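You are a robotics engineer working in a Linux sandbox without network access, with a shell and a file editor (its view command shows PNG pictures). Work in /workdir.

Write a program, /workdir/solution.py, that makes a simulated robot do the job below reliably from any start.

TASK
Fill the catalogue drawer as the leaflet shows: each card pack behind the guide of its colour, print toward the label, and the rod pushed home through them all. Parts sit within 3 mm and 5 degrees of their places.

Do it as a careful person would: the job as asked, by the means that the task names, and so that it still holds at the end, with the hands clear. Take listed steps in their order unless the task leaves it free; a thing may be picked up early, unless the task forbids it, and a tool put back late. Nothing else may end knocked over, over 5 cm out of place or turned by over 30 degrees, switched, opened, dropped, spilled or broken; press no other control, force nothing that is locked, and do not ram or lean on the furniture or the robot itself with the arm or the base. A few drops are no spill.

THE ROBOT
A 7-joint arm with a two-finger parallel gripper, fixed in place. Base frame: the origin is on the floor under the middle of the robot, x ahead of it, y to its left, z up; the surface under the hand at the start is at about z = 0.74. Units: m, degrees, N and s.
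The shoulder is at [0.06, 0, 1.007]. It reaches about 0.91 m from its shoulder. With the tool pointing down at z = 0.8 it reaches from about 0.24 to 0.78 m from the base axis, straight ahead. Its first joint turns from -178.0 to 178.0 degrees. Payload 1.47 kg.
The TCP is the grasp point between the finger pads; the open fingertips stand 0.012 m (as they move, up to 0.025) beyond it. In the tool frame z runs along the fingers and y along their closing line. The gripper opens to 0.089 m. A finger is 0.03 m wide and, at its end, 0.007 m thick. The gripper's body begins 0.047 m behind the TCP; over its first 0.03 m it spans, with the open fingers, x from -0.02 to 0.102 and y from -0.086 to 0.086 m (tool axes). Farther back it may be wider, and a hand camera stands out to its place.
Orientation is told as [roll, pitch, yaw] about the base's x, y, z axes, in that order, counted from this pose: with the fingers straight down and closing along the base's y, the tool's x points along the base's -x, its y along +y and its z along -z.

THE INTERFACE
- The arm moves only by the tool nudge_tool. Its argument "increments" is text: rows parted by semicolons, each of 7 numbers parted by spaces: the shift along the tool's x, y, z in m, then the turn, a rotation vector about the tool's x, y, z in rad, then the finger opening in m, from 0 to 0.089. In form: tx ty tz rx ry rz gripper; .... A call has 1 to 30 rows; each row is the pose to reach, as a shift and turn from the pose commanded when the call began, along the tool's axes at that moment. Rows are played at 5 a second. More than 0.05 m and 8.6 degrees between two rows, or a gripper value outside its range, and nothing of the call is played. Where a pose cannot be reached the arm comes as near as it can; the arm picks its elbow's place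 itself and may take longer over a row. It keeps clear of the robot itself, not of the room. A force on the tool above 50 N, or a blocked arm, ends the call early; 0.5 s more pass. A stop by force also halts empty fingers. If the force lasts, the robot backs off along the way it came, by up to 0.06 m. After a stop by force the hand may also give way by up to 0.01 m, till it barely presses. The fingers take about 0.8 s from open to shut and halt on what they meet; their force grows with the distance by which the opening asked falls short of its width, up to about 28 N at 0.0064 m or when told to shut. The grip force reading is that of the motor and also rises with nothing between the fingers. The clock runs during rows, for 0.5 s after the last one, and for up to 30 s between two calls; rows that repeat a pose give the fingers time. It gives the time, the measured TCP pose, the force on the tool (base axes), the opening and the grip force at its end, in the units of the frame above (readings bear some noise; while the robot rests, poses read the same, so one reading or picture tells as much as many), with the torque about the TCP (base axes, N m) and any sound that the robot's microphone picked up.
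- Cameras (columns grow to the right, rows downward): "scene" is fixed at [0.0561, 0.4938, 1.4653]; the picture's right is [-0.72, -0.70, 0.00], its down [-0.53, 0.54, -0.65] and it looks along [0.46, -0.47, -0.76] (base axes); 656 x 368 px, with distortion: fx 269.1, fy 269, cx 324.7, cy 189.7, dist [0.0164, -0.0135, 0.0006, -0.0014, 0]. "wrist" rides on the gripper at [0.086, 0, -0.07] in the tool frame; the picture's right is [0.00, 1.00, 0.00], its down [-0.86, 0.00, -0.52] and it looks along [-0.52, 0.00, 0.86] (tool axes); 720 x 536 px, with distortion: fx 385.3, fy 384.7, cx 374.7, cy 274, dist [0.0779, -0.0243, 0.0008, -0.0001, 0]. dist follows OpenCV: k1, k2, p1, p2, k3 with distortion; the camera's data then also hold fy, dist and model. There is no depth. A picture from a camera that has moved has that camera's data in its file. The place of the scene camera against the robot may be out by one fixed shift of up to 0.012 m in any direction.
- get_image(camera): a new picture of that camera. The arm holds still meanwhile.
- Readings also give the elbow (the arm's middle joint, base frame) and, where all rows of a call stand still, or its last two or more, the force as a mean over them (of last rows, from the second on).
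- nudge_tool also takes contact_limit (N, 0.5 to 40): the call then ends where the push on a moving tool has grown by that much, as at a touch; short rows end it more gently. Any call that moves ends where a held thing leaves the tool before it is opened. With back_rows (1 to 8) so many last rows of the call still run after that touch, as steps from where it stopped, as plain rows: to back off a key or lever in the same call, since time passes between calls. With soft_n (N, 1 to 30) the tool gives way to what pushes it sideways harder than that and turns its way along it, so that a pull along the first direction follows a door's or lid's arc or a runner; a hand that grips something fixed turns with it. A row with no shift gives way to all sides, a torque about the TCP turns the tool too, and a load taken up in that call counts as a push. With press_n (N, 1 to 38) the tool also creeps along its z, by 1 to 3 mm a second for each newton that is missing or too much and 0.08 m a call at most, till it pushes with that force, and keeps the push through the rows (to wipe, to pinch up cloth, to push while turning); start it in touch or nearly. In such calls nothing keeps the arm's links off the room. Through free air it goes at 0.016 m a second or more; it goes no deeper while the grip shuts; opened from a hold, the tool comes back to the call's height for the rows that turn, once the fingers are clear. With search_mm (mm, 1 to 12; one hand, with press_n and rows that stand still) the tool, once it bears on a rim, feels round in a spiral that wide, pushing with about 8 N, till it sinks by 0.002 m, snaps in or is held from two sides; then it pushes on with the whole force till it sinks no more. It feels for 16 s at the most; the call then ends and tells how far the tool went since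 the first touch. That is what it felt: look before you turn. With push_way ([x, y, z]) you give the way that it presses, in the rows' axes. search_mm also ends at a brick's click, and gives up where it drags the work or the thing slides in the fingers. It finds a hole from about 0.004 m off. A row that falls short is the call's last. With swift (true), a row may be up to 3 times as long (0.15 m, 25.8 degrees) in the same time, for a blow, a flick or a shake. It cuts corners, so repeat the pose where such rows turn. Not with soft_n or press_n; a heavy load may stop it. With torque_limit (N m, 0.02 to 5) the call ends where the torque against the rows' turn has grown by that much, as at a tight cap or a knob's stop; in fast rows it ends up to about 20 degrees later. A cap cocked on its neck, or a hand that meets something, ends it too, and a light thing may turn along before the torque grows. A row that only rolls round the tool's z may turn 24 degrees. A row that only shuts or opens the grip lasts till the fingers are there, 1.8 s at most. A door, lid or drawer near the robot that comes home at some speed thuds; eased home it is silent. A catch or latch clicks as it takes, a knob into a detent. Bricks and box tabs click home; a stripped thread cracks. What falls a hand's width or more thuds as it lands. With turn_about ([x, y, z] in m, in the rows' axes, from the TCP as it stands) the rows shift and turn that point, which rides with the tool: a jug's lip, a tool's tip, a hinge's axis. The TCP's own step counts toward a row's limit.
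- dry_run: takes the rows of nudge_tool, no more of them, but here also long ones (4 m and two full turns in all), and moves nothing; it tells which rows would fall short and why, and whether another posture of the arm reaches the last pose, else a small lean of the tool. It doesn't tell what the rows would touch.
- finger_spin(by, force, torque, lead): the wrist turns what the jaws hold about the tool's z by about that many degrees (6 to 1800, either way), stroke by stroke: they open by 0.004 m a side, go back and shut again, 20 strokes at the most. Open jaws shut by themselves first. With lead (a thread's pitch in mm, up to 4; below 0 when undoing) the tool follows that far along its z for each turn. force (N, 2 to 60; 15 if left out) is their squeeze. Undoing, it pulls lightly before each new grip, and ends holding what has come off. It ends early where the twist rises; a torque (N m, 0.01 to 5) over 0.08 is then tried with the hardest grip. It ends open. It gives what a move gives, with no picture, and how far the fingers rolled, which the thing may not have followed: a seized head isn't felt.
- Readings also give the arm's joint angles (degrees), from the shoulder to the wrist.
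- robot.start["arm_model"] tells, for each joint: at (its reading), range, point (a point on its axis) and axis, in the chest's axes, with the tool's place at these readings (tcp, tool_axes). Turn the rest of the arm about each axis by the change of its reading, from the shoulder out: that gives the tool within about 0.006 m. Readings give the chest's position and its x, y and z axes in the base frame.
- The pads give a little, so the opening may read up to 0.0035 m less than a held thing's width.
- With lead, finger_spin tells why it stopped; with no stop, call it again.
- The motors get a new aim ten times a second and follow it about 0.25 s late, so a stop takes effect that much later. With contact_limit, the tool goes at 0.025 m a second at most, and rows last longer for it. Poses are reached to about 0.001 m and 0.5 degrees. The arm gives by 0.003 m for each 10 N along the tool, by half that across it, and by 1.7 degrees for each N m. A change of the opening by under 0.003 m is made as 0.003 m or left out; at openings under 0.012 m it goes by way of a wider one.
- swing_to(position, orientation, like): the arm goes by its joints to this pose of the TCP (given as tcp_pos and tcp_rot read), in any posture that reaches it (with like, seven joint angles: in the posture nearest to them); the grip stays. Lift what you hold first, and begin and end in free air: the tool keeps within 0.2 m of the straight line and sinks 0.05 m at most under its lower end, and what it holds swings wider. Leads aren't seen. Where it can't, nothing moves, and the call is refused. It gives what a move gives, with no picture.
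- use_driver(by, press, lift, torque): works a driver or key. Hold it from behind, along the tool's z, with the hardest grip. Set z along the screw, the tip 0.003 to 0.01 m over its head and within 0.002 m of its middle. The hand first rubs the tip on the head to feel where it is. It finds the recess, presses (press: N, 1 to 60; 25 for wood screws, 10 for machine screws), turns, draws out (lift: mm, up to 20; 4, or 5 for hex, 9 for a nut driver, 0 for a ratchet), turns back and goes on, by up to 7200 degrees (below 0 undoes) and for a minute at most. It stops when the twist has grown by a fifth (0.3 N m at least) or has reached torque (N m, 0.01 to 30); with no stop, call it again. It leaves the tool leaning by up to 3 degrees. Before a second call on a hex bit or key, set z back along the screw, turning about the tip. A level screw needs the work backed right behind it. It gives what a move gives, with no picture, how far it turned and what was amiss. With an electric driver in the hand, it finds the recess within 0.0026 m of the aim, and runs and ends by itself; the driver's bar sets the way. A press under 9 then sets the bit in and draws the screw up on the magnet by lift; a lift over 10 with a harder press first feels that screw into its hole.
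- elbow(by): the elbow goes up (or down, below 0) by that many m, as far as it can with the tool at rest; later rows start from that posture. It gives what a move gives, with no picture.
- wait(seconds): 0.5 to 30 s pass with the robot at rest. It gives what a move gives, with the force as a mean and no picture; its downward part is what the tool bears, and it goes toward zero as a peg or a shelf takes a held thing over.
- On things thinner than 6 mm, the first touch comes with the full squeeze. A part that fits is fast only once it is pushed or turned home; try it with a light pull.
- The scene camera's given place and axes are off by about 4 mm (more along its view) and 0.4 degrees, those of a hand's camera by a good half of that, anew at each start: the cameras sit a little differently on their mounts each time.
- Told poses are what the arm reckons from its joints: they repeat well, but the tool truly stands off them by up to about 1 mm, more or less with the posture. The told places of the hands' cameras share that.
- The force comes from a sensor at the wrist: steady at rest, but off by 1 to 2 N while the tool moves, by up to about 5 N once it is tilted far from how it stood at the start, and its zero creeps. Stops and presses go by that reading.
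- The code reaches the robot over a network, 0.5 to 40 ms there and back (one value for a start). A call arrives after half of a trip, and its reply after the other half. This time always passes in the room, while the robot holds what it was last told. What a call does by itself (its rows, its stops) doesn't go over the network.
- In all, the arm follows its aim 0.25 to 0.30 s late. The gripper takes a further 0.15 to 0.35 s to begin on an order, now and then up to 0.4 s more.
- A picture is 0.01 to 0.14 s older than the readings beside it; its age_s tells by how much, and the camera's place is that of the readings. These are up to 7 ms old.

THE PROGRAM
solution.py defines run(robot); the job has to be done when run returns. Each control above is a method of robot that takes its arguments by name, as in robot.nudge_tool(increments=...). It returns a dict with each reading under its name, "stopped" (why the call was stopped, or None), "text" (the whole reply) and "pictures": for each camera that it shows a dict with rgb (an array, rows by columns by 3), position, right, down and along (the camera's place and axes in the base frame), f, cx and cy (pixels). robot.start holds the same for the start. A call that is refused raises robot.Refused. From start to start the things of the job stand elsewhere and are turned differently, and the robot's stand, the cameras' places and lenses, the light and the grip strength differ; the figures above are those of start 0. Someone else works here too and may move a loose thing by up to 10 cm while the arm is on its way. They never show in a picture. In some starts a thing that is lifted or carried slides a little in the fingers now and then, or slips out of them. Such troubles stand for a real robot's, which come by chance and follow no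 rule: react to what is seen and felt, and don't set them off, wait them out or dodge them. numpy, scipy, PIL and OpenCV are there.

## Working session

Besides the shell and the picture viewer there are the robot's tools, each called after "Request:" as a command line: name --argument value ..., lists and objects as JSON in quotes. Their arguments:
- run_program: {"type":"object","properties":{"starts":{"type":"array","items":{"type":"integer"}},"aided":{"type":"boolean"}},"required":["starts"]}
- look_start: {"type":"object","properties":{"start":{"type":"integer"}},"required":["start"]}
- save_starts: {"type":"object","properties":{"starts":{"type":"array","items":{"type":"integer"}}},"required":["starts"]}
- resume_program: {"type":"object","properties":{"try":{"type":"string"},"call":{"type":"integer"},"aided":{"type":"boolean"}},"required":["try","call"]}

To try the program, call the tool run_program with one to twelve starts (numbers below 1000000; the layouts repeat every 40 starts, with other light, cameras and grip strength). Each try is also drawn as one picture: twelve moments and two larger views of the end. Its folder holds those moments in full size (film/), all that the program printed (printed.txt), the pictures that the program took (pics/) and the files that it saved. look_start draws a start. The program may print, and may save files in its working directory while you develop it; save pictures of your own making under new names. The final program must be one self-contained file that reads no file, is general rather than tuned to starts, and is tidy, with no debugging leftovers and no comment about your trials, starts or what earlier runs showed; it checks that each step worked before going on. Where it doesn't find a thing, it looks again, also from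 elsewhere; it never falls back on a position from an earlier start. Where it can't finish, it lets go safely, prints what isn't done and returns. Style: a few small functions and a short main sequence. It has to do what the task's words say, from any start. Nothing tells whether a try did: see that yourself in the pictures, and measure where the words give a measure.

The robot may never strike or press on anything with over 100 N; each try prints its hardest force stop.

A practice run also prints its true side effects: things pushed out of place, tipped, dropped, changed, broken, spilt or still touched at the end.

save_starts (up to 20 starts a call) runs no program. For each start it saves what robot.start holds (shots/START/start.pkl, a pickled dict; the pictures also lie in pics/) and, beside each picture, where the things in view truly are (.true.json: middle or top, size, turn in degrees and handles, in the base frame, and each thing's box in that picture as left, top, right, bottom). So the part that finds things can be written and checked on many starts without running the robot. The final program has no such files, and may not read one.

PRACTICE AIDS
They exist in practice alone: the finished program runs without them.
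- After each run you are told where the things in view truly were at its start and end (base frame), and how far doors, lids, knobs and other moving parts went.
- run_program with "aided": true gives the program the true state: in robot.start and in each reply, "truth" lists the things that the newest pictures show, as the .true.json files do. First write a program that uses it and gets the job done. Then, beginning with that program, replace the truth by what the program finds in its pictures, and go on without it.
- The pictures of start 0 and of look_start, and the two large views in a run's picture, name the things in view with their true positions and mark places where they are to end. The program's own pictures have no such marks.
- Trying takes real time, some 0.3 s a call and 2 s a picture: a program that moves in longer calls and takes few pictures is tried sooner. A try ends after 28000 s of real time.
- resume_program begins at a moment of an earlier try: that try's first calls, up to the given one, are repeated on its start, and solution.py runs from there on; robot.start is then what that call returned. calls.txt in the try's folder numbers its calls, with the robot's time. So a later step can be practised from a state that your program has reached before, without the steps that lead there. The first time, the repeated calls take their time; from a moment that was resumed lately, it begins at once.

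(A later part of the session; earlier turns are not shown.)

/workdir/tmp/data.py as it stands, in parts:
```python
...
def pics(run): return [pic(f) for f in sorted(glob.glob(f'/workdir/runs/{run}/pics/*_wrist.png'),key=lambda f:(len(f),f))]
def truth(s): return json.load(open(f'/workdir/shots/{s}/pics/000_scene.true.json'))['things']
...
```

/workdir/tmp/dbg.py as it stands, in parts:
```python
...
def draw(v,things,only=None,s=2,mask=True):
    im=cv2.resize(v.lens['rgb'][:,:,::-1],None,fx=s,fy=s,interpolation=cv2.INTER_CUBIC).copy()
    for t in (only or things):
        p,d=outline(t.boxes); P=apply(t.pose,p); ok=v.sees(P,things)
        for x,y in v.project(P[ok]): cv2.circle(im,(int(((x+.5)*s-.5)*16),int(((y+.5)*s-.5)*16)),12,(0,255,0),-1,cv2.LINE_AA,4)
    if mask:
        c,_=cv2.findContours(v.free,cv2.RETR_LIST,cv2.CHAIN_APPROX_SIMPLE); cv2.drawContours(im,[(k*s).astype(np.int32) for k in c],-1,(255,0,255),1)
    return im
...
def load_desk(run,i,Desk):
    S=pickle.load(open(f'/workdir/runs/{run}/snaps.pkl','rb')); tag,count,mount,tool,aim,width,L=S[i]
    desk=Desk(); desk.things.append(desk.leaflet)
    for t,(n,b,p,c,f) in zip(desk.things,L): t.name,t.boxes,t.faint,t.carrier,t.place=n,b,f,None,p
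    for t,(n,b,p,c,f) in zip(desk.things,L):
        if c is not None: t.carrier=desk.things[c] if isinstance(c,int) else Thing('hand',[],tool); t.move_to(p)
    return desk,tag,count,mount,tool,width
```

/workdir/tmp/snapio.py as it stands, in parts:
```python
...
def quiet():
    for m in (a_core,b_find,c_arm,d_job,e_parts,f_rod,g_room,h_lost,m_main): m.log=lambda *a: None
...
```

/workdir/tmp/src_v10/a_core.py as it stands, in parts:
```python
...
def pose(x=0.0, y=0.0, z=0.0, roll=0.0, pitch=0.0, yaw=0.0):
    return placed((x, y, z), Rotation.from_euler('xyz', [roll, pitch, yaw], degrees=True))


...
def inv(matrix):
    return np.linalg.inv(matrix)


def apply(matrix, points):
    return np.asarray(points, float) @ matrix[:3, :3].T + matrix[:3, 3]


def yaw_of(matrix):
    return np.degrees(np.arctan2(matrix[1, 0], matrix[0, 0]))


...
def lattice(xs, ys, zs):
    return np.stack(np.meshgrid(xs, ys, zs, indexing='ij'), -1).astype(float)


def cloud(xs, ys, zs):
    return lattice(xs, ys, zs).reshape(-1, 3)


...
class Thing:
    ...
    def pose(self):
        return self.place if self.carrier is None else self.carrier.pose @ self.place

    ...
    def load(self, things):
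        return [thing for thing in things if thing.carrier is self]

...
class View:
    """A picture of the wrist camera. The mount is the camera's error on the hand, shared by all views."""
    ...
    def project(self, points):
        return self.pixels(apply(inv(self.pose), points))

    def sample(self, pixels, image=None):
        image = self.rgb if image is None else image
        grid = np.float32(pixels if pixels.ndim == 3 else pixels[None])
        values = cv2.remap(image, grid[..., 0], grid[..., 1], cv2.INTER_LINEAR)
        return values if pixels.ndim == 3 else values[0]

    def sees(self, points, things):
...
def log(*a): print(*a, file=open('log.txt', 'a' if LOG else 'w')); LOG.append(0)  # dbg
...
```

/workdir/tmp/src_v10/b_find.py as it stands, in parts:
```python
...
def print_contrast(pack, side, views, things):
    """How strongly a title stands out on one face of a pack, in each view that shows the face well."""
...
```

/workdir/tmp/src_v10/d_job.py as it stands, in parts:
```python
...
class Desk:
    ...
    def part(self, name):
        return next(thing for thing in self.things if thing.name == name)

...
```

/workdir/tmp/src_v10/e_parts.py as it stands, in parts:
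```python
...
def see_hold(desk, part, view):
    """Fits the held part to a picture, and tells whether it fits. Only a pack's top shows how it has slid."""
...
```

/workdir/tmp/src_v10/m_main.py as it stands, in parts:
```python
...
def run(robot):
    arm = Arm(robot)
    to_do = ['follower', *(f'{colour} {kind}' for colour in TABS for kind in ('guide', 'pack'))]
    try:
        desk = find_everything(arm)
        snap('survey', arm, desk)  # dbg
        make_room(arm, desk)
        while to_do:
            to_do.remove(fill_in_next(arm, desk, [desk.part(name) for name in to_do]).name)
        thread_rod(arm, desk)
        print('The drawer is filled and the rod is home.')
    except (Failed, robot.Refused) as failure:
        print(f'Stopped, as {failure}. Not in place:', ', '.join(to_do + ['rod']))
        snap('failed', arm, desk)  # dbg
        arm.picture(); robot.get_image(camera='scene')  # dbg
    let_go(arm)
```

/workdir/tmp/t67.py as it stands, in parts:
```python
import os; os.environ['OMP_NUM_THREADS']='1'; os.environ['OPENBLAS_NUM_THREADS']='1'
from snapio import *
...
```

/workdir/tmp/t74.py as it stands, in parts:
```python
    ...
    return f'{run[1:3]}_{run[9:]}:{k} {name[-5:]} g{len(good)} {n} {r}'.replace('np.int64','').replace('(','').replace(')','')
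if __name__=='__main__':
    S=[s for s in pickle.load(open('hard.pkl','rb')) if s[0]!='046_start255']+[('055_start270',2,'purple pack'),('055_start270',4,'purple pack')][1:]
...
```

```bash
cd /workdir/tmp && cat snapio.py; sed -n 150,235p ../src/a_core.py; sed -n 1,58p ../src/b_find.py
```

```text
from dbg import *
from m_main import *
import a_core,b_find,c_arm,d_job,e_parts,f_rod,g_room,h_lost,m_main,time,glob
def quiet():
    for m in (a_core,b_find,c_arm,d_job,e_parts,f_rod,g_room,h_lost,m_main): m.log=lambda *a: None
def located(run):
    P=pics(run); S=pickle.load(open(f'/workdir/runs/{run}/snaps.pkl','rb')); C=pickle.load(open(f'/workdir/runs/{run}/colours.pkl','rb'))
    names=[' '.join(l.split()[1:3]) if l.split()[2] in('guide','pack') else l.split()[1] for l in open(f'/workdir/runs/{run}/log.txt') if l.startswith('LOCATED')]
    for k,i in enumerate(n for n,s in enumerate(S) if s[0]=='located'):
        def get(i=i,k=k):
            desk,tag,count,mount,tool,width=load_desk(run,i,Desk)
            for t in desk.things: t.colour=C.get(t.name)
            V=[View(P[c],mount,width) for c in range(count-3,count+1)]; at=lambda v:v.told[:3,3]+v.told[:3,2]*340
            return desk,desk.part(names[k]),[v for v in V if np.linalg.norm(at(v)-at(V[-1]))<25]
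        yield get
class R: pass
def arm_of(run):
    r=R(); r.start=pickle.load(open(f'/workdir/shots/{int(run[9:])%40}/start.pkl','rb')); return Arm(r)
    @property
    def solid(self):
        return [*self.boxes, *self.faint]

    @property
    def pose(self):
        return self.place if self.carrier is None else self.carrier.pose @ self.place

    @property
    def size(self):
        return np.ptp(np.reshape(self.boxes[0], (3, 2)), axis=1)

    @property
    def middle(self):
        return apply(self.pose, np.reshape(self.boxes[0], (3, 2)).mean(1))

    def move_to(self, target):
        self.place = target if self.carrier is None else inv(self.carrier.pose) @ target

    def hand_over(self, carrier):
        where, self.carrier = self.pose, carrier
        self.move_to(where)

    def load(self, things):
        return [thing for thing in things if thing.carrier is self]

    def meets(self, boxes, frame, margin):
        """Tells whether boxes at a pose come within a margin of the thing: whether no axis parts them."""
        own, other = (np.reshape(body, (-1, 3, 2)) for body in (self.solid, boxes))
        frame = inv(self.pose) @ frame
        sides = frame[:3, :3].T
        axes = np.concatenate([np.eye(3), sides, *(sides @ CROSS)]).T
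        gaps = np.abs((apply(frame, other.mean(2)) - own.mean(2)[:, None]) @ axes)
        spans = (np.ptp(own, axis=2) @ np.abs(axes))[:, None] + np.ptp(other, axis=2) @ np.abs(sides @ axes)
        return (gaps <= spans / 2 + margin * np.linalg.norm(axes, axis=0) + 1e-6).all(2).any()

    def edges(self, things):
        """The outline of the thing and of what it carries."""
        pieces = [(np.eye(4), *outline(self.boxes))] + [(t.place, *outline(t.boxes)) for t in self.load(things)]
        return (np.vstack([apply(place, points) for place, points, _ in pieces]),
                np.vstack([directions @ place[:3, :3].T for place, _, directions in pieces]))


# ---------------------------------------------------------------- vision

class View:
    """A picture of the wrist camera. The mount is the camera's error on the hand, shared by all views."""

    def __init__(self, picture, mount, opening=89.0):
        self.rgb = cv2.GaussianBlur(np.sqrt(picture['rgb'].astype(np.float32) / 255), (0, 0), 0.8)
        self.told = np.eye(4)
        self.told[:3] = np.column_stack([picture['right'], picture['down'], picture['along'],
                                         1000 * np.array(picture['position'])])
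        self.lens, self.mount = picture, mount
        self.free = np.zeros(self.rgb.shape[:2], np.uint8)
        self.free[4:-4, 4:-4] = 1
        for side in (-1, 1):
            inner, outer = side * (opening / 2 - 3), side * (opening / 2 + 14)
            corners = [(x, y, z) for x in (-18, 18) for y, z in
                       ((inner, 28 - 0.0018 * opening ** 2), (outer, 28 - 0.0018 * opening ** 2),
                        (inner, -35), (outer + side * 22, -35))]
            pixels = self.pixels(apply(inv(pose(*CAMERA)), corners))
            cv2.fillConvexPoly(self.free, cv2.convexHull(pixels.astype(np.int32)), 0)

    @property
    def pose(self):
        return self.told @ pose(*self.mount)

    def pixels(self, local):
        k1, k2, p1, p2, _ = self.lens['dist']
        x, y = (np.clip(local[..., i] / np.maximum(local[..., 2], 1), -1.5, 1.5) for i in (0, 1))
        r = x * x + y * y
        radial = 1 + k1 * r + k2 * r * r
        return np.stack([(x * radial + 2 * p1 * x * y + p2 * (r + 2 * x * x)) * self.lens['f'] + self.lens['cx'],
                         (y * radial + 2 * p2 * x * y + p1 * (r + 2 * y * y)) * self.lens['fy'] + self.lens['cy']], -1)

    def project(self, points):
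        return self.pixels(apply(inv(self.pose), points))

    def sample(self, pixels, image=None):
        image = self.rgb if image is None else image
        grid = np.float32(pixels if pixels.ndim == 3 else pixels[None])
        values = cv2.remap(image, grid[..., 0], grid[..., 1], cv2.INTER_LINEAR)
        return values if pixels.ndim == 3 else values[0]

    def sees(self, points, things):
from a_core import *


def edge_field(view, pixels):
    """The strength and direction of edges, as complex numbers with twice the angle of the edge's normal."""
    image = view.sample(pixels, cv2.GaussianBlur(view.rgb, (0, 0), 1))
    slope = (cv2.Sobel(image, -1, 1, 0) + 1j * cv2.Sobel(image, -1, 0, 1)) / 8
    field = (slope ** 2).sum(-1)
    return field / (np.abs(field) + 0.025 ** 2)


def whiteness(view, pixels):
    darkest = view.rgb.min(2)
    return np.clip(5 * (view.sample(pixels, darkest) / np.median(darkest) - 1.1), 0, 1)


def top_view(views, height, feature):
    """A feature of the pictures, laid on the level plane at a height and averaged over the views."""
    total, count = 0, 0.5
    points = np.dstack([GRID, np.full(GRID.shape[:2], TABLE + height)])
    for view in views:
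        pixels = view.project(points)
        seen = cv2.erode(view.sample(pixels, view.free), np.ones((3, 3)))
        total, count = total + seen * feature(view, pixels), count + seen
    return total / count


def best_place(layers, allowed, yaws=range(0, 360, 3)):
    """The pose on the table at which the layers, each (map, points, weights, order of the angle), agree best."""
    best, place = -np.inf, None
    spectra = [fft.fft2(np.complex64(layer[0])) for layer in layers]
    for yaw in yaws:
        product = 0
        for spectrum, (_, points, weights, order) in zip(spectra, layers):
            kernel = np.zeros(allowed.shape, np.complex64)
            columns, rows = np.rint(apply(pose(yaw=yaw), points)[:, :2] / CELL).astype(int).T
            np.add.at(kernel, (rows, columns), weights * np.exp(1j * order * np.radians(yaw)))
            product = product + spectrum * fft.fft2(kernel).conj()
        score = np.where(allowed, fft.ifft2(product).real, -np.inf)
        peak = np.unravel_index(np.argmax(score), score.shape)
        if score[peak] > best:
            best, place = score[peak], pose(*GRID[peak], TABLE, yaw=yaw)
    return place


def search(thing, views, things, *where):
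    """Finds a thing, with what it carries, by its level edges."""
    points, directions = thing.edges(things)
    heights = np.where(np.abs(directions[:, 2]) < 0.5, 4 * np.round(points[:, 2] / 4), 0)
    levels = [heights == h for h in np.unique(heights) if h > 7 and np.sum(heights == h) > 40]
    weights = -(directions[:, 0] + 1j * directions[:, 1]) ** 2 / np.sum(levels)
    layers = [(top_view(views, points[on, 2].mean(), edge_field), points[on], weights[on], 2) for on in levels]
    thing.move_to(best_place(layers, *where))
    fit(thing, views, things, ON_TABLE, reaches=(8, 6, 4))
    return best_fit(thing, views, things)


def near(place, radius):
```

```bash
cd /workdir/tmp && cat > sv2.py <<'E'
import os; os.environ['OMP_NUM_THREADS']='1'; os.environ['OPENBLAS_NUM_THREADS']='1'
from snapio import *
quiet()
def surveyed(run):
    P=pics(run); desk,tag,count,mount,tool,width=load_desk(run,0,Desk); assert tag=='survey'
    return desk,[View(P[c],mount) for c in range(1,count+1)]
def faces(desk,views,stand):
    out=[]
    for pack in stand.load(desk.things):
        if pack.name=='follower': continue
        for side in (1,-1):
            pts=apply(pack.pose,lattice(12.2*side,side*np.arange(-62,63),np.arange(75,20,-1))[0])
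            small=apply(pack.pose,cloud(12.2*side,side*np.arange(-54,-10),np.arange(53,74)))
            for v in views:
                eye=apply(inv(pack.pose),v.pose[:3,3])-(0,0,60)
                if side*eye[0]>0.3*np.linalg.norm(eye) and v.sees(small,desk.things).all():
                    out.append((pack.name,side,side*eye[0]/np.linalg.norm(eye),np.linalg.norm(eye),v.sample(v.project(pts)).transpose(1,0,2),print_contrast(pack,side,[v],desk.things)[0]))
    return out
if __name__=='__main__':
    ims=[]
    for run in sys.argv[1:]:
        desk,views=surveyed(run)
        for st in desk.stands[1:2]:
            for n,s,c,d,im,pc in faces(desk,views,st):
                im=cv2.resize((im**2*255).astype(np.uint8)[:,:,::-1],None,fx=1.4,fy=1.4); cv2.putText(im,f'{s} {c:.2f} {d:.0f} {pc:.3f}',(2,72),0,0.4,(0,0,255),1); ims.append(im)
        while len(ims)%7: ims.append(ims[0]*0)
    cv2.imwrite('a.png',np.vstack([np.hstack(ims[i:i+7]) for i in range(0,len(ims),7)]))
E
python sv2.py 069_start272 040_start235 055_start266
```

```text
(no output)
```

View /workdir/tmp/a.png

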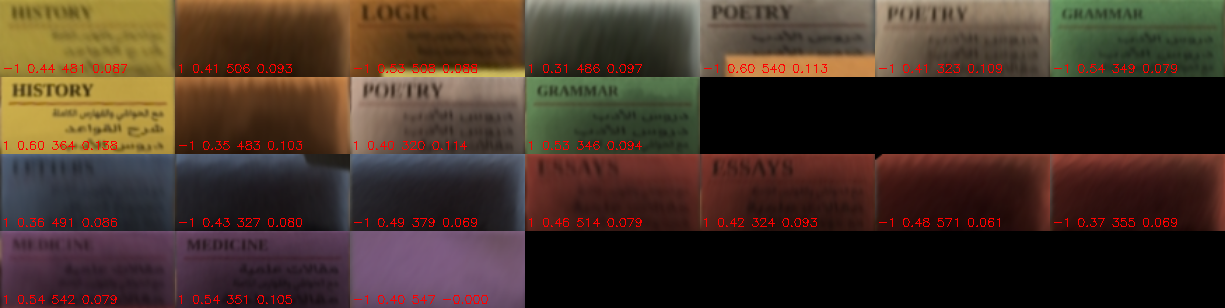

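```bash
cd /workdir/tmp && cat > t81.py <<'E'
from sv2 import *
from multiprocessing import Pool
def one(run):
    try: desk,views=surveyed(run)
    except Exception as e: return []
    N=dict(zip(NAMES,truth(int(run[9:])%40))); out=[]
    for k,st in enumerate(desk.stands[1:]):
        for n,s,c,d,im,pc in faces(desk,views,st):
            right=np.cos(np.radians(yaw_of(desk.part(n).pose)-N[' '.join(n.split()[::-1])]['yaw']))>0
            out.append((run,k,n,(s>0)==right,c,d,im.astype(np.float16),pc))
    return out+[(run,'leaf',desk.leaflet.pose,desk.drawer.pose)]
runs=[f.split('/')[-2] for f in sorted(glob.glob('/workdir/runs/0[2-9]*/snaps.pkl'))]
with Pool(2) as p: Rs=sum(p.map(one,runs,1),[])
pickle.dump(Rs,open('faces.pkl','wb'))
L=[r for r in Rs if r[1]=='leaf']; print(len(L),len(Rs))
for r in L:
    d=(r[2]-r[3])[:2,3]
    if not(130<d[0]<330 and abs(yaw_of(r[2])+90)<25): print(r[0],d,yaw_of(r[2]))
D=np.array([(*(r[2]-r[3])[:2,3],yaw_of(r[2])) for r in L]); print(np.percentile(D,(0,3,50,97,100),axis=0))
E
time python t81.py
```

```text
81 1016
044_start243 [129.57 -65.36] -90.00000000000001
044_start250 [127.31 -58.79] -90.00000000000001
045_start243 [129.75 -65.55] -90.00000000000001
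046_start252 [ 129.43 -112.01] -87.0
055_start264 [ 108.29 -127.18] -93.00000000000003
069_start290 [-280.3    24.89] -90.00000000000001
[[-280.3  -127.18  -99.  ]
 [ 128.16 -106.35  -97.8 ]
 [ 153.29  -37.39  -90.  ]
 [ 188.43  121.14  -84.  ]
 [ 216.48  124.11  -84.  ]]
real	1m4.032s
user	1m53.250s
sys	0m4.866s
```

```bash
cd /workdir/tmp && cat > t82.py <<'E'
import pickle,numpy as np,collections,cv2
np.set_printoptions(precision=3,suppress=True,linewidth=170)
Rs=[r for r in pickle.load(open('faces.pkl','rb')) if r[1]!='leaf']
y=np.array([r[3] for r in Rs]); F=np.array([r[6].astype(np.float32).mean(2) for r in Rs])  # rows z=75..21, cols y=-62..62
P=np.log(F[:,:,8:52].mean(2)); print(y.sum(),(~y).sum()); print((P[y]-P[y][:,:1]).mean(0)[:26]); print((P[~y]-P[~y][:,:1]).mean(0)[:26])
def valley(p): return (np.minimum(np.maximum.accumulate(p,1),np.maximum.accumulate(p[:,::-1],1)[:,::-1])-p).max(1)
L=np.log(F)
M={'old':np.array([r[7] for r in Rs]),'valley':valley(P[:,2:23]),
 'hstd':np.abs(np.diff(L[:,7:14,8:52].mean(1),2,axis=1)).mean(1),
 'lr':(L[:,7:14,100:116].mean((1,2))-L[:,7:14,10:50].mean((1,2)))-(L[:,np.r_[2:4,16:18],100:116].mean((1,2))-L[:,np.r_[2:4,16:18],10:50].mean((1,2))),
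 'poly':np.array([np.std(p-np.polyval(np.polyfit(np.arange(21),p,2),np.arange(21))) for p in P[:,2:23]]),
 'rise':np.diff(P[:,2:23],axis=1).max(1)-np.diff(P[:,2:23],axis=1).mean(1),
 'bump':np.max([P[:,k]-(P[:,k-4]+P[:,k+4])/2 for k in range(13,19)],0)}
for k,m in M.items():
    G=collections.defaultdict(lambda:([],[]))
    for r,v in zip(Rs,m): G[r[:2]][int(r[3])].append(v)
    pairs=np.array([(np.median(a),np.median(b)) for a,b in G.values() if a and b])
    ts=np.sort(m); err=[((m[y]<t).sum()+(m[~y]>=t).sum()) for t in ts]
    print(k,'print',np.percentile(m[y],(0,1,10,50)),'blank',np.percentile(m[~y],(50,90,99,100)),'err',min(err),round(ts[np.argmin(err)],4),'groups',pairs[:,0].max().round(3),pairs[:,1].min().round(3))
print(collections.Counter((min(len(a),2),min(len(b),2)) for a,b in G.values()))
E
python t82.py
```

```text
680 255
[ 0.    -0.036 -0.059 -0.081 -0.111 -0.151 -0.191 -0.22  -0.238 -0.248 -0.253 -0.253 -0.245 -0.226 -0.2   -0.182 -0.178 -0.192 -0.215 -0.228 -0.221 -0.211 -0.211 -0.219
 -0.231 -0.243]
[ 0.    -0.023 -0.041 -0.054 -0.066 -0.076 -0.087 -0.099 -0.111 -0.124 -0.137 -0.151 -0.165 -0.18  -0.195 -0.211 -0.228 -0.245 -0.263 -0.28  -0.297 -0.314 -0.33  -0.345
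 -0.359 -0.372]
old print [0.033 0.055 0.074 0.094] blank [0.009 0.044 0.095 0.103] err 23 0.0519 groups 0.103 0.067
valley print [0.    0.006 0.027 0.082] blank [0.    0.002 0.006 0.008] err 10 0.0073 groups 0.008 0.013
hstd print [0.003 0.006 0.019 0.052] blank [0.003 0.007 0.012 0.014] err 21 0.0114 groups 0.014 0.017
lr print [nan nan nan nan] blank [nan nan nan nan] err 0 nan groups nan nan
poly print [0.009 0.013 0.018 0.032] blank [0.004 0.008 0.012 0.015] err 6 0.0117 groups 0.013 0.016
rise print [0.008 0.011 0.016 0.035] blank [0.007 0.011 0.016 0.018] err 33 0.0118 groups 0.018 0.016
bump print [0.004 0.007 0.019 0.06 ] blank [0.005 0.016 0.028 0.033] err 71 0.0153 groups 0.031 0.016
Counter({(2, 2): 70, (1, 2): 64, (0, 2): 28})/workdir/tmp/t82.py:7: RuntimeWarning: divide by zero encountered in log
  L=np.log(F)
/workdir/tmp/t82.py:10: RuntimeWarning: invalid value encountered in subtract
  'lr':(L[:,7:14,100:116].mean((1,2))-L[:,7:14,10:50].mean((1,2)))-(L[:,np.r_[2:4,16:18],100:116].mean((1,2))-L[:,np.r_[2:4,16:18],10:50].mean((1,2))),
```

```bash
cd /workdir/tmp && python - <<'E' 2>/dev/null
s=open('t82.py').read()
a=s.index("M={"); b=s.index("for k,m in")
s=s[:a]+"""Q=F[:,2:23,8:52]; Q=Q/Q.mean((1,2),keepdims=True)
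h=np.abs(np.diff(Q[:,6:-9].mean(1),2,axis=1)).mean(1); v=valley(Q.mean(2))
def poly(p,n): return np.std(p-np.polyval(np.polyfit(np.arange(len(p)),p,n),np.arange(len(p))))
M={'v':v,'h':h,'v+h':v+h,'v+h2':v+np.diff(Q[:,6:-6].mean(1),2,axis=1).std(1),'bh':np.array([cv2.morphologyEx(q,cv2.MORPH_BLACKHAT,np.ones((13,13))).mean() for q in Q]),
'p3':np.array([poly(q.mean(1),3) for q in Q]),'p2':np.array([poly(q.mean(1),2) for q in Q]),'p2+v':v+np.array([poly(q.mean(1),2) for q in Q])}
"""+s[b:]
exec(s)
E
```

```text
680 255
[ 0.    -0.036 -0.059 -0.081 -0.111 -0.151 -0.191 -0.22  -0.238 -0.248 -0.253 -0.253 -0.245 -0.226 -0.2   -0.182 -0.178 -0.192 -0.215 -0.228 -0.221 -0.211 -0.211 -0.219
 -0.231 -0.243]
[ 0.    -0.023 -0.041 -0.054 -0.066 -0.076 -0.087 -0.099 -0.111 -0.124 -0.137 -0.151 -0.165 -0.18  -0.195 -0.211 -0.228 -0.245 -0.263 -0.28  -0.297 -0.314 -0.33  -0.345
 -0.359 -0.372]
v print [0.    0.006 0.026 0.08 ] blank [0.    0.002 0.006 0.007] err 10 0.007 groups 0.007 0.013
h print [0.003 0.006 0.019 0.049] blank [0.004 0.008 0.013 0.015] err 24 0.0119 groups 0.015 0.017
v+h print [0.005 0.022 0.054 0.128] blank [0.004 0.008 0.013 0.015] err 4 0.0147 groups 0.015 0.034
v+h2 print [0.004 0.022 0.053 0.125] blank [0.004 0.009 0.015 0.016] err 4 0.0165 groups 0.015 0.033
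bh print [0.015 0.02  0.03  0.056] blank [0.027 0.039 0.057 0.066] err 137 0.0296 groups 0.066 0.031
p3 print [0.001 0.002 0.005 0.017] blank [0.002 0.005 0.007 0.009] err 91 0.0039 groups 0.009 0.003
p2 print [0.01  0.013 0.018 0.033] blank [0.004 0.008 0.012 0.016] err 5 0.0118 groups 0.015 0.017
p2+v print [0.013 0.022 0.046 0.113] blank [0.004 0.009 0.013 0.016] err 2 0.0149 groups 0.015 0.029
Counter({(2, 2): 70, (1, 2): 64, (0, 2): 28})
```

```bash
cd /workdir && for f in runs/04[7-9]*/printed.txt runs/05[0-4]*/printed.txt; do echo $f; grep mean $f | cut -c1-200; done; python - <<'E'
import glob,re,numpy as np,collections
R=collections.defaultdict(list)
for f in glob.glob('/workdir/runs/0[3-6]*/log.txt'):
    name=None
    for l in open(f):
        n=[float(x) for x in re.findall(r'-?\d+\.?\d*',l)]
        if ' grip [' in l: name=l.split(' grip')[0]; g=n; d=None
        if l.startswith('   down'): d=n
        if 'placed' in l and name and 'pack' in name and d and n[0]>0.7:
            R[int(d[2]//4*4),abs(g[1])>10].append((n[1],n[2],d[0],d[1],d[3],d[4],d[5])); name=None
for k in sorted(R):
    v=np.array(R[k]); print(k,len(v),v[:,0].mean().round(2),v[:,0].std().round(2),np.sort(abs(v[:,0]))[-5:], np.corrcoef(v.T)[0,2:].round(2) if len(v)>20 else '')
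E
```

```text
runs/047_start257/printed.txt
runs/048_start257/printed.txt
runs/049_start257/printed.txt
runs/050_start257/printed.txt
(0, (6,)) mean 0.07 0.13 -0.01 -0.01 29.39 sd 0.66 0.58 0.81 0.56 0.62 [-1.1 -1.  -1.  -1.  -0.4 -0.2 -0.2 -0.2 -0.1 -0.1  0.   0.   0.   0.1  0.2  0.4  0.5  0.5  0.5  0.6  0.6  0.9  1.2  1.5]
(30, (6,)) mean -0.03 0.12 0.18 -0.01 29.42 sd 0.79 0.65 0.73 0.62 1.06 [-2.1 -1.5 -1.1 -0.9 -0.6 -0.5 -0.3 -0.3 -0.1  0.   0.1  0.1  0.1  0.2  0.3  0.3  0.4  0.4  0.4  0.6  0.7  0.7  0.8  1.8]
(30, (2,)) mean -0.06 0.02 -0.36 -0.16 25.77 sd 0.54 0.6 0.81 0.57 0.3 [-1.1 -1.1 -0.9 -0.7 -0.7 -0.7 -0.4 -0.2 -0.1 -0.1 -0.1  0.   0.1  0.1  0.2  0.3  0.3  0.3  0.3  0.4  0.5  0.6  0.6  0.8]
(30, (-1, 2)) mean 0.13 0.13 0.0 -0.12 25.57 sd 0.64 0.42 0.71 0.6 0.56 [-1.  -0.9 -0.8 -0.7 -0.6 -0.4 -0.3 -0.2 -0.   0.2  0.2  0.3  0.4  0.4  0.4  0.4  0.4  0.5  0.5  0.5  0.6  1.1  1.2  1.3]
(30, (0.5, 4)) mean 0.08 0.19 0.02 -0.14 27.68 sd 0.59 0.5 1.21 0.64 0.55 [-0.9 -0.6 -0.6 -0.6 -0.5 -0.5 -0.3 -0.3 -0.2 -0.1  0.   0.1  0.1  0.2  0.2  0.2  0.3  0.3  0.4  0.5  0.6  0.8  1.   1.8]
(22, (6,)) mean -0.09 0.05 -0.17 -0.06 29.25 sd 0.65 0.5 0.89 0.58 0.58 [-1.8 -1.2 -0.9 -0.7 -0.5 -0.5 -0.4 -0.4 -0.3 -0.2 -0.1 -0.   0.1  0.1  0.2  0.2  0.2  0.2  0.3  0.3  0.5  0.6  1.   1.2]
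(14, (6,)) mean 0.05 0.12 0.21 0.14 29.16 sd 0.72 0.52 0.83 0.45 1.19 [-1.  -1.  -0.9 -0.9 -0.6 -0.5 -0.4 -0.3 -0.3 -0.3 -0.2 -0.2 -0.1 -0.   0.2  0.5  0.5  0.6  0.6  0.7  0.7  0.9  1.4  1.6]
runs/051_start257/printed.txt
runs/052_start257/printed.txt
runs/053_start257/printed.txt
(0, (6,)) mean -0.0 -0.03 0.07 29.6 sd 0.12 0.62 0.2 0.0 -0.1 -0.1 0.0 0.2
(30, (2,)) mean 0.27 0.31 -0.3 25.9 sd 0.17 0.13 0.51 0.17 0.1 0.1 0.3 0.5
(30, (-1, 2)) mean 0.11 -0.04 -0.38 25.87 sd 0.13 0.25 0.35 0.19 0.0 0.0 0.3
(30, (0.5, 4)) mean 0.15 0.11 -1.01 27.92 sd 0.29 0.21 0.33 0.34 -0.3 0.2 0.2 0.5
(22, (6,)) mean 0.17 -0.0 -0.05 29.6 sd 0.18 0.39 0.48 0.0 -0.1 0.2 0.3 0.4
(14, (6,)) mean 0.38 -0.13 -0.16 29.6 sd 0.06 0.14 0.62 0.0 0.3 0.4 0.4 0.5
(30, (6,)) mean -0.15 0.09 -0.2 29.6 sd 0.22 0.05 0.61 0.0 -0.4 -0.2 0.2
runs/054_start257/printed.txt
(30, (2,)) mean -0.26 0.64 -0.56 26.0 sd 0.0 0.0 0.0 0.0 -0.3
(12, False) 3 -0.1 0.33 [0.1 0.3 0.5] 
(12, True) 1 -0.1 0.0 [0.1] 
(16, False) 56 -0.04 0.62 [0.9 1.1 1.2 2.1 2.6] [ 0.49 -0.21 -0.09 -0.06  0.13]
(16, True) 32 0.03 0.48 [0.6 0.7 0.9 0.9 1.3] [ 0.45 -0.11 -0.29  0.14 -0.25]
(20, False) 1 0.0 0.0 [0.] 
(20, True) 12 -0.09 0.59 [0.6 0.6 0.8 0.9 1.2] 
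(24, True) 2 0.35 0.35 [0.  0.7] 
(28, False) 156 0.06 0.61 [1.6 1.7 1.8 1.9 2. ] [ 0.22  0.1   0.08 -0.12  0.  ]
(28, True) 222 -0.06 0.75 [1.8 1.8 1.9 1.9 2. ] [ 0.32 -0.    0.08 -0.22 -0.04]
(32, False) 130 -0.03 0.71 [1.8 1.9 1.9 2.  3. ] [ 0.47 -0.07 -0.11 -0.29 -0.01]
(32, True) 63 -0.09 0.9 [1.6 1.7 1.7 1.7 2.2] [ 0.3  -0.06  0.12 -0.17  0.14]
(36, False) 2 0.25 0.35 [0.1 0.6] 
(36, True) 1 1.9 0.0 [1.9] 
```

```bash
cd /workdir && grep -B7 -E "placed 0\.[7-9][0-9]? \[ ?-?2\.6 |placed 1.0 \[ ?-?2\.6 " runs/0[56]*/log.txt | cut -c1-150 | head -30; grep -n "hand_over" src/*.py | head -20; cat src/g_room.py | head -5
```

```text
runs/055_start266/log.txt-   gripped 24.0 27.3 [-0.2, 0.0, 0.3]
runs/055_start266/log.txt-   drawer 0.79 [0.1 0. ] 0.1
runs/055_start266/log.txt-   hand 0.79 [-0.5 -0.  -0.1] [0.4 0.  0.2]
runs/055_start266/log.txt-  stop row 4: the force on the [ -2.1  -0.1 -34.2] [-0.3, -0.1, -1.4]
runs/055_start266/log.txt-   beside 2
runs/055_start266/log.txt-   down [-0.1  1.2 19. ] [-0.2 -0.1 -0.2] [-1.2, 0.0, -1.4]
runs/055_start266/log.txt-   drawer 0.79 [-0.2  0.2] -0.0
runs/055_start266/log.txt:   placed 0.94 [-2.6 -0.8  0.2] [ 0.3 -0.1  0.1]
src/a_core.py:169:    def hand_over(self, carrier):
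src/f_rod.py:81:    rod.hand_over(desk.drawer)
src/h_lost.py:179:    part.hand_over(None)
src/m_main.py:62:                part.hand_over(None)
src/m_main.py:103:            desk.rod.hand_over(None)
from f_rod import *


# ---------------------------------------------------------------- making room
```

```bash
cd /workdir && grep -A12 "orange pack grip" runs/069_start276/log.txt | grep -v swing | cut -c1-120 | head -42; grep -h -A3 "pack grip" runs/069*/log.txt | grep -E "pack grip|hand" | paste - - | sed 's/[][]/ /g' | awk '{print ($5>10||$5<-10)?$5:0, $(NF-2)}' | sort -n | awk '{a[$1]=a[$1]" "$2} END {for (k in a) print k": "a[k]}'
```

```text
orange pack grip [  0. -44.  61.] [180.   0.  90.] t 342.1
   gripped 24.0 22.2 [0.2, 0.1, 0.6]
   drawer 0.86 [ 0.4 -0.3] 0.1
   hand 1.0 [ 0.1 -3.2  0.9] [-0.3  0.  -0. ]
  stop row 4: the force on the [  0.9   0.4 -35.1] [-0.1, -0.3, -1.1]
  stop row 5: the force on the [ -1.2   0.8 -32.8] [-0.4, -0.3, -1.2]
  stop row 6: the force on the [  0.7   0.8 -31.8] [0.1, -0.3, -1.0]
  stop row 8: the force on the [ -1.    0.3 -30.3] [-0.6, -0.5, -1.1]
  stop row 8: the force on the [  1.    0.2 -27. ] [0.0, -0.2, -1.0]
   down [-0.1 -5.9 43. ] [-0.6  0.2 -0. ] [0.0, -0.2, -1.0]
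CAUGHT orange pack 43.0
  stop row 3: the force on the [ 0.2  0.1 -6. ] [0.0, -0.5, 0.8]
SET DOWN orange pack [-0.2 -0.1  2. ] [0.0, -0.5, 0.8]
--
orange pack grip [  0. -44.  61.] [180.   0.  90.] t 401.7
   gripped 24.0 21.4 [-0.2, -0.3, 0.7]
   drawer 0.77 [ 0.4 -0. ] 0.1
   hand 1.0 [ 0.4 -3.4  0.2] [-0.5  0.  -0.1]
  stop row 4: the force on the [  0.7   0.3 -34.8] [-0.8, 0.0, -0.5]
  stop row 5: the force on the [ -0.9   0.7 -32.4] [-0.4, -0.3, -0.9]
  stop row 6: the force on the [  0.6   0.4 -31.2] [0.0, -0.1, -1.1]
  stop row 7: the force on the [ -0.5   0.9 -31.1] [0.2, -0.1, -1.0]
  stop row 8: the force on the [  0.9   0.4 -27.3] [0.1, 0.1, -0.9]
   down [ 0.5 -4.7 43.9] [ 0.1  0.  -0.1] [0.1, 0.1, -0.9]
CAUGHT orange pack 43.9
  stop row 2: the force on the [-0.2 -0.2 -6.2] [0.3, 0.2, 0.6]
SET DOWN orange pack [0.2 0.2 2.2] [0.3, 0.2, 0.6]
--
orange pack grip [  0. -44.  61.] [180.   0.  90.] t 474.5
   gripped 24.0 22.2 [-0.4, -0.3, 1.0]
   drawer 0.81 [ 0.  -0.1] 0.2
   hand 1.0 [0.2 0.2 0.1] [ 0.  -0.  -0.1]
   beside 0
   down [ 0.1 -0.2 16.4] [-0.   0.2 -0.3] [0.2, -0.2, -0.7]
   drawer 0.74 [-0.   0.1] -0.0
   placed 0.98 [ 0.7 -0.9  0.6] [ 0.1  0.1 -0. ]
   guide stand 0.71 [ 0.1 -0.1] 0.1
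   part 0.96
blue guide grip [ 0.  0. 39.] [180.   0.  90.] t 520.5
   gripped 2.0 18.8 [0.1, -0.2, 0.8]
44.:  -0.2 0. 0.1 0.2 0.2 0.3 0.3 0.3 0.3 0.6
0:  -0.1 -0.3 -90. -90. -90. -90. -90. -90. 0. 0. 0.1 0.2 0.2 0.2 0.2 0.2 0.2 0.2 0.2 0.3 0.4 0.4 0.7 90. 90. 90. 90. 90. 90. 90. 90. 90. 90. 90. 90. 90. 90. 90. 90. 90. 90. 90. 90. 90. 90. 90. 90. 90. 90. 90. 90. 90. 90.
-44.:  -0.1 -0.1 -0.3 -0.5 -0.6 -2.4 0. 90. 90. 90. 90. 90.
```

```bash
cd /workdir/tmp && cat > t83.py <<'E'
from snapio import *
run='069_start276'; S=pickle.load(open(f'/workdir/runs/{run}/snaps.pkl','rb')); P=pics(run); ims=[]
for i,s in enumerate(S):
    if s[0]=='orange pack' and s[5]<40:
        desk,tag,count,mount,tool,width=load_desk(run,i,Desk); v=View(P[count],mount,width); p=desk.part(tag)
        a=draw(v,desk.things,[p],s=1)[:,250:500]; see_hold(desk,p,v); ims+=[a,draw(v,desk.things,[p],s=1)[:,250:500]]
cv2.imwrite('a.png',np.hstack(ims))
E
python t83.py
```

```text
(no output)
```

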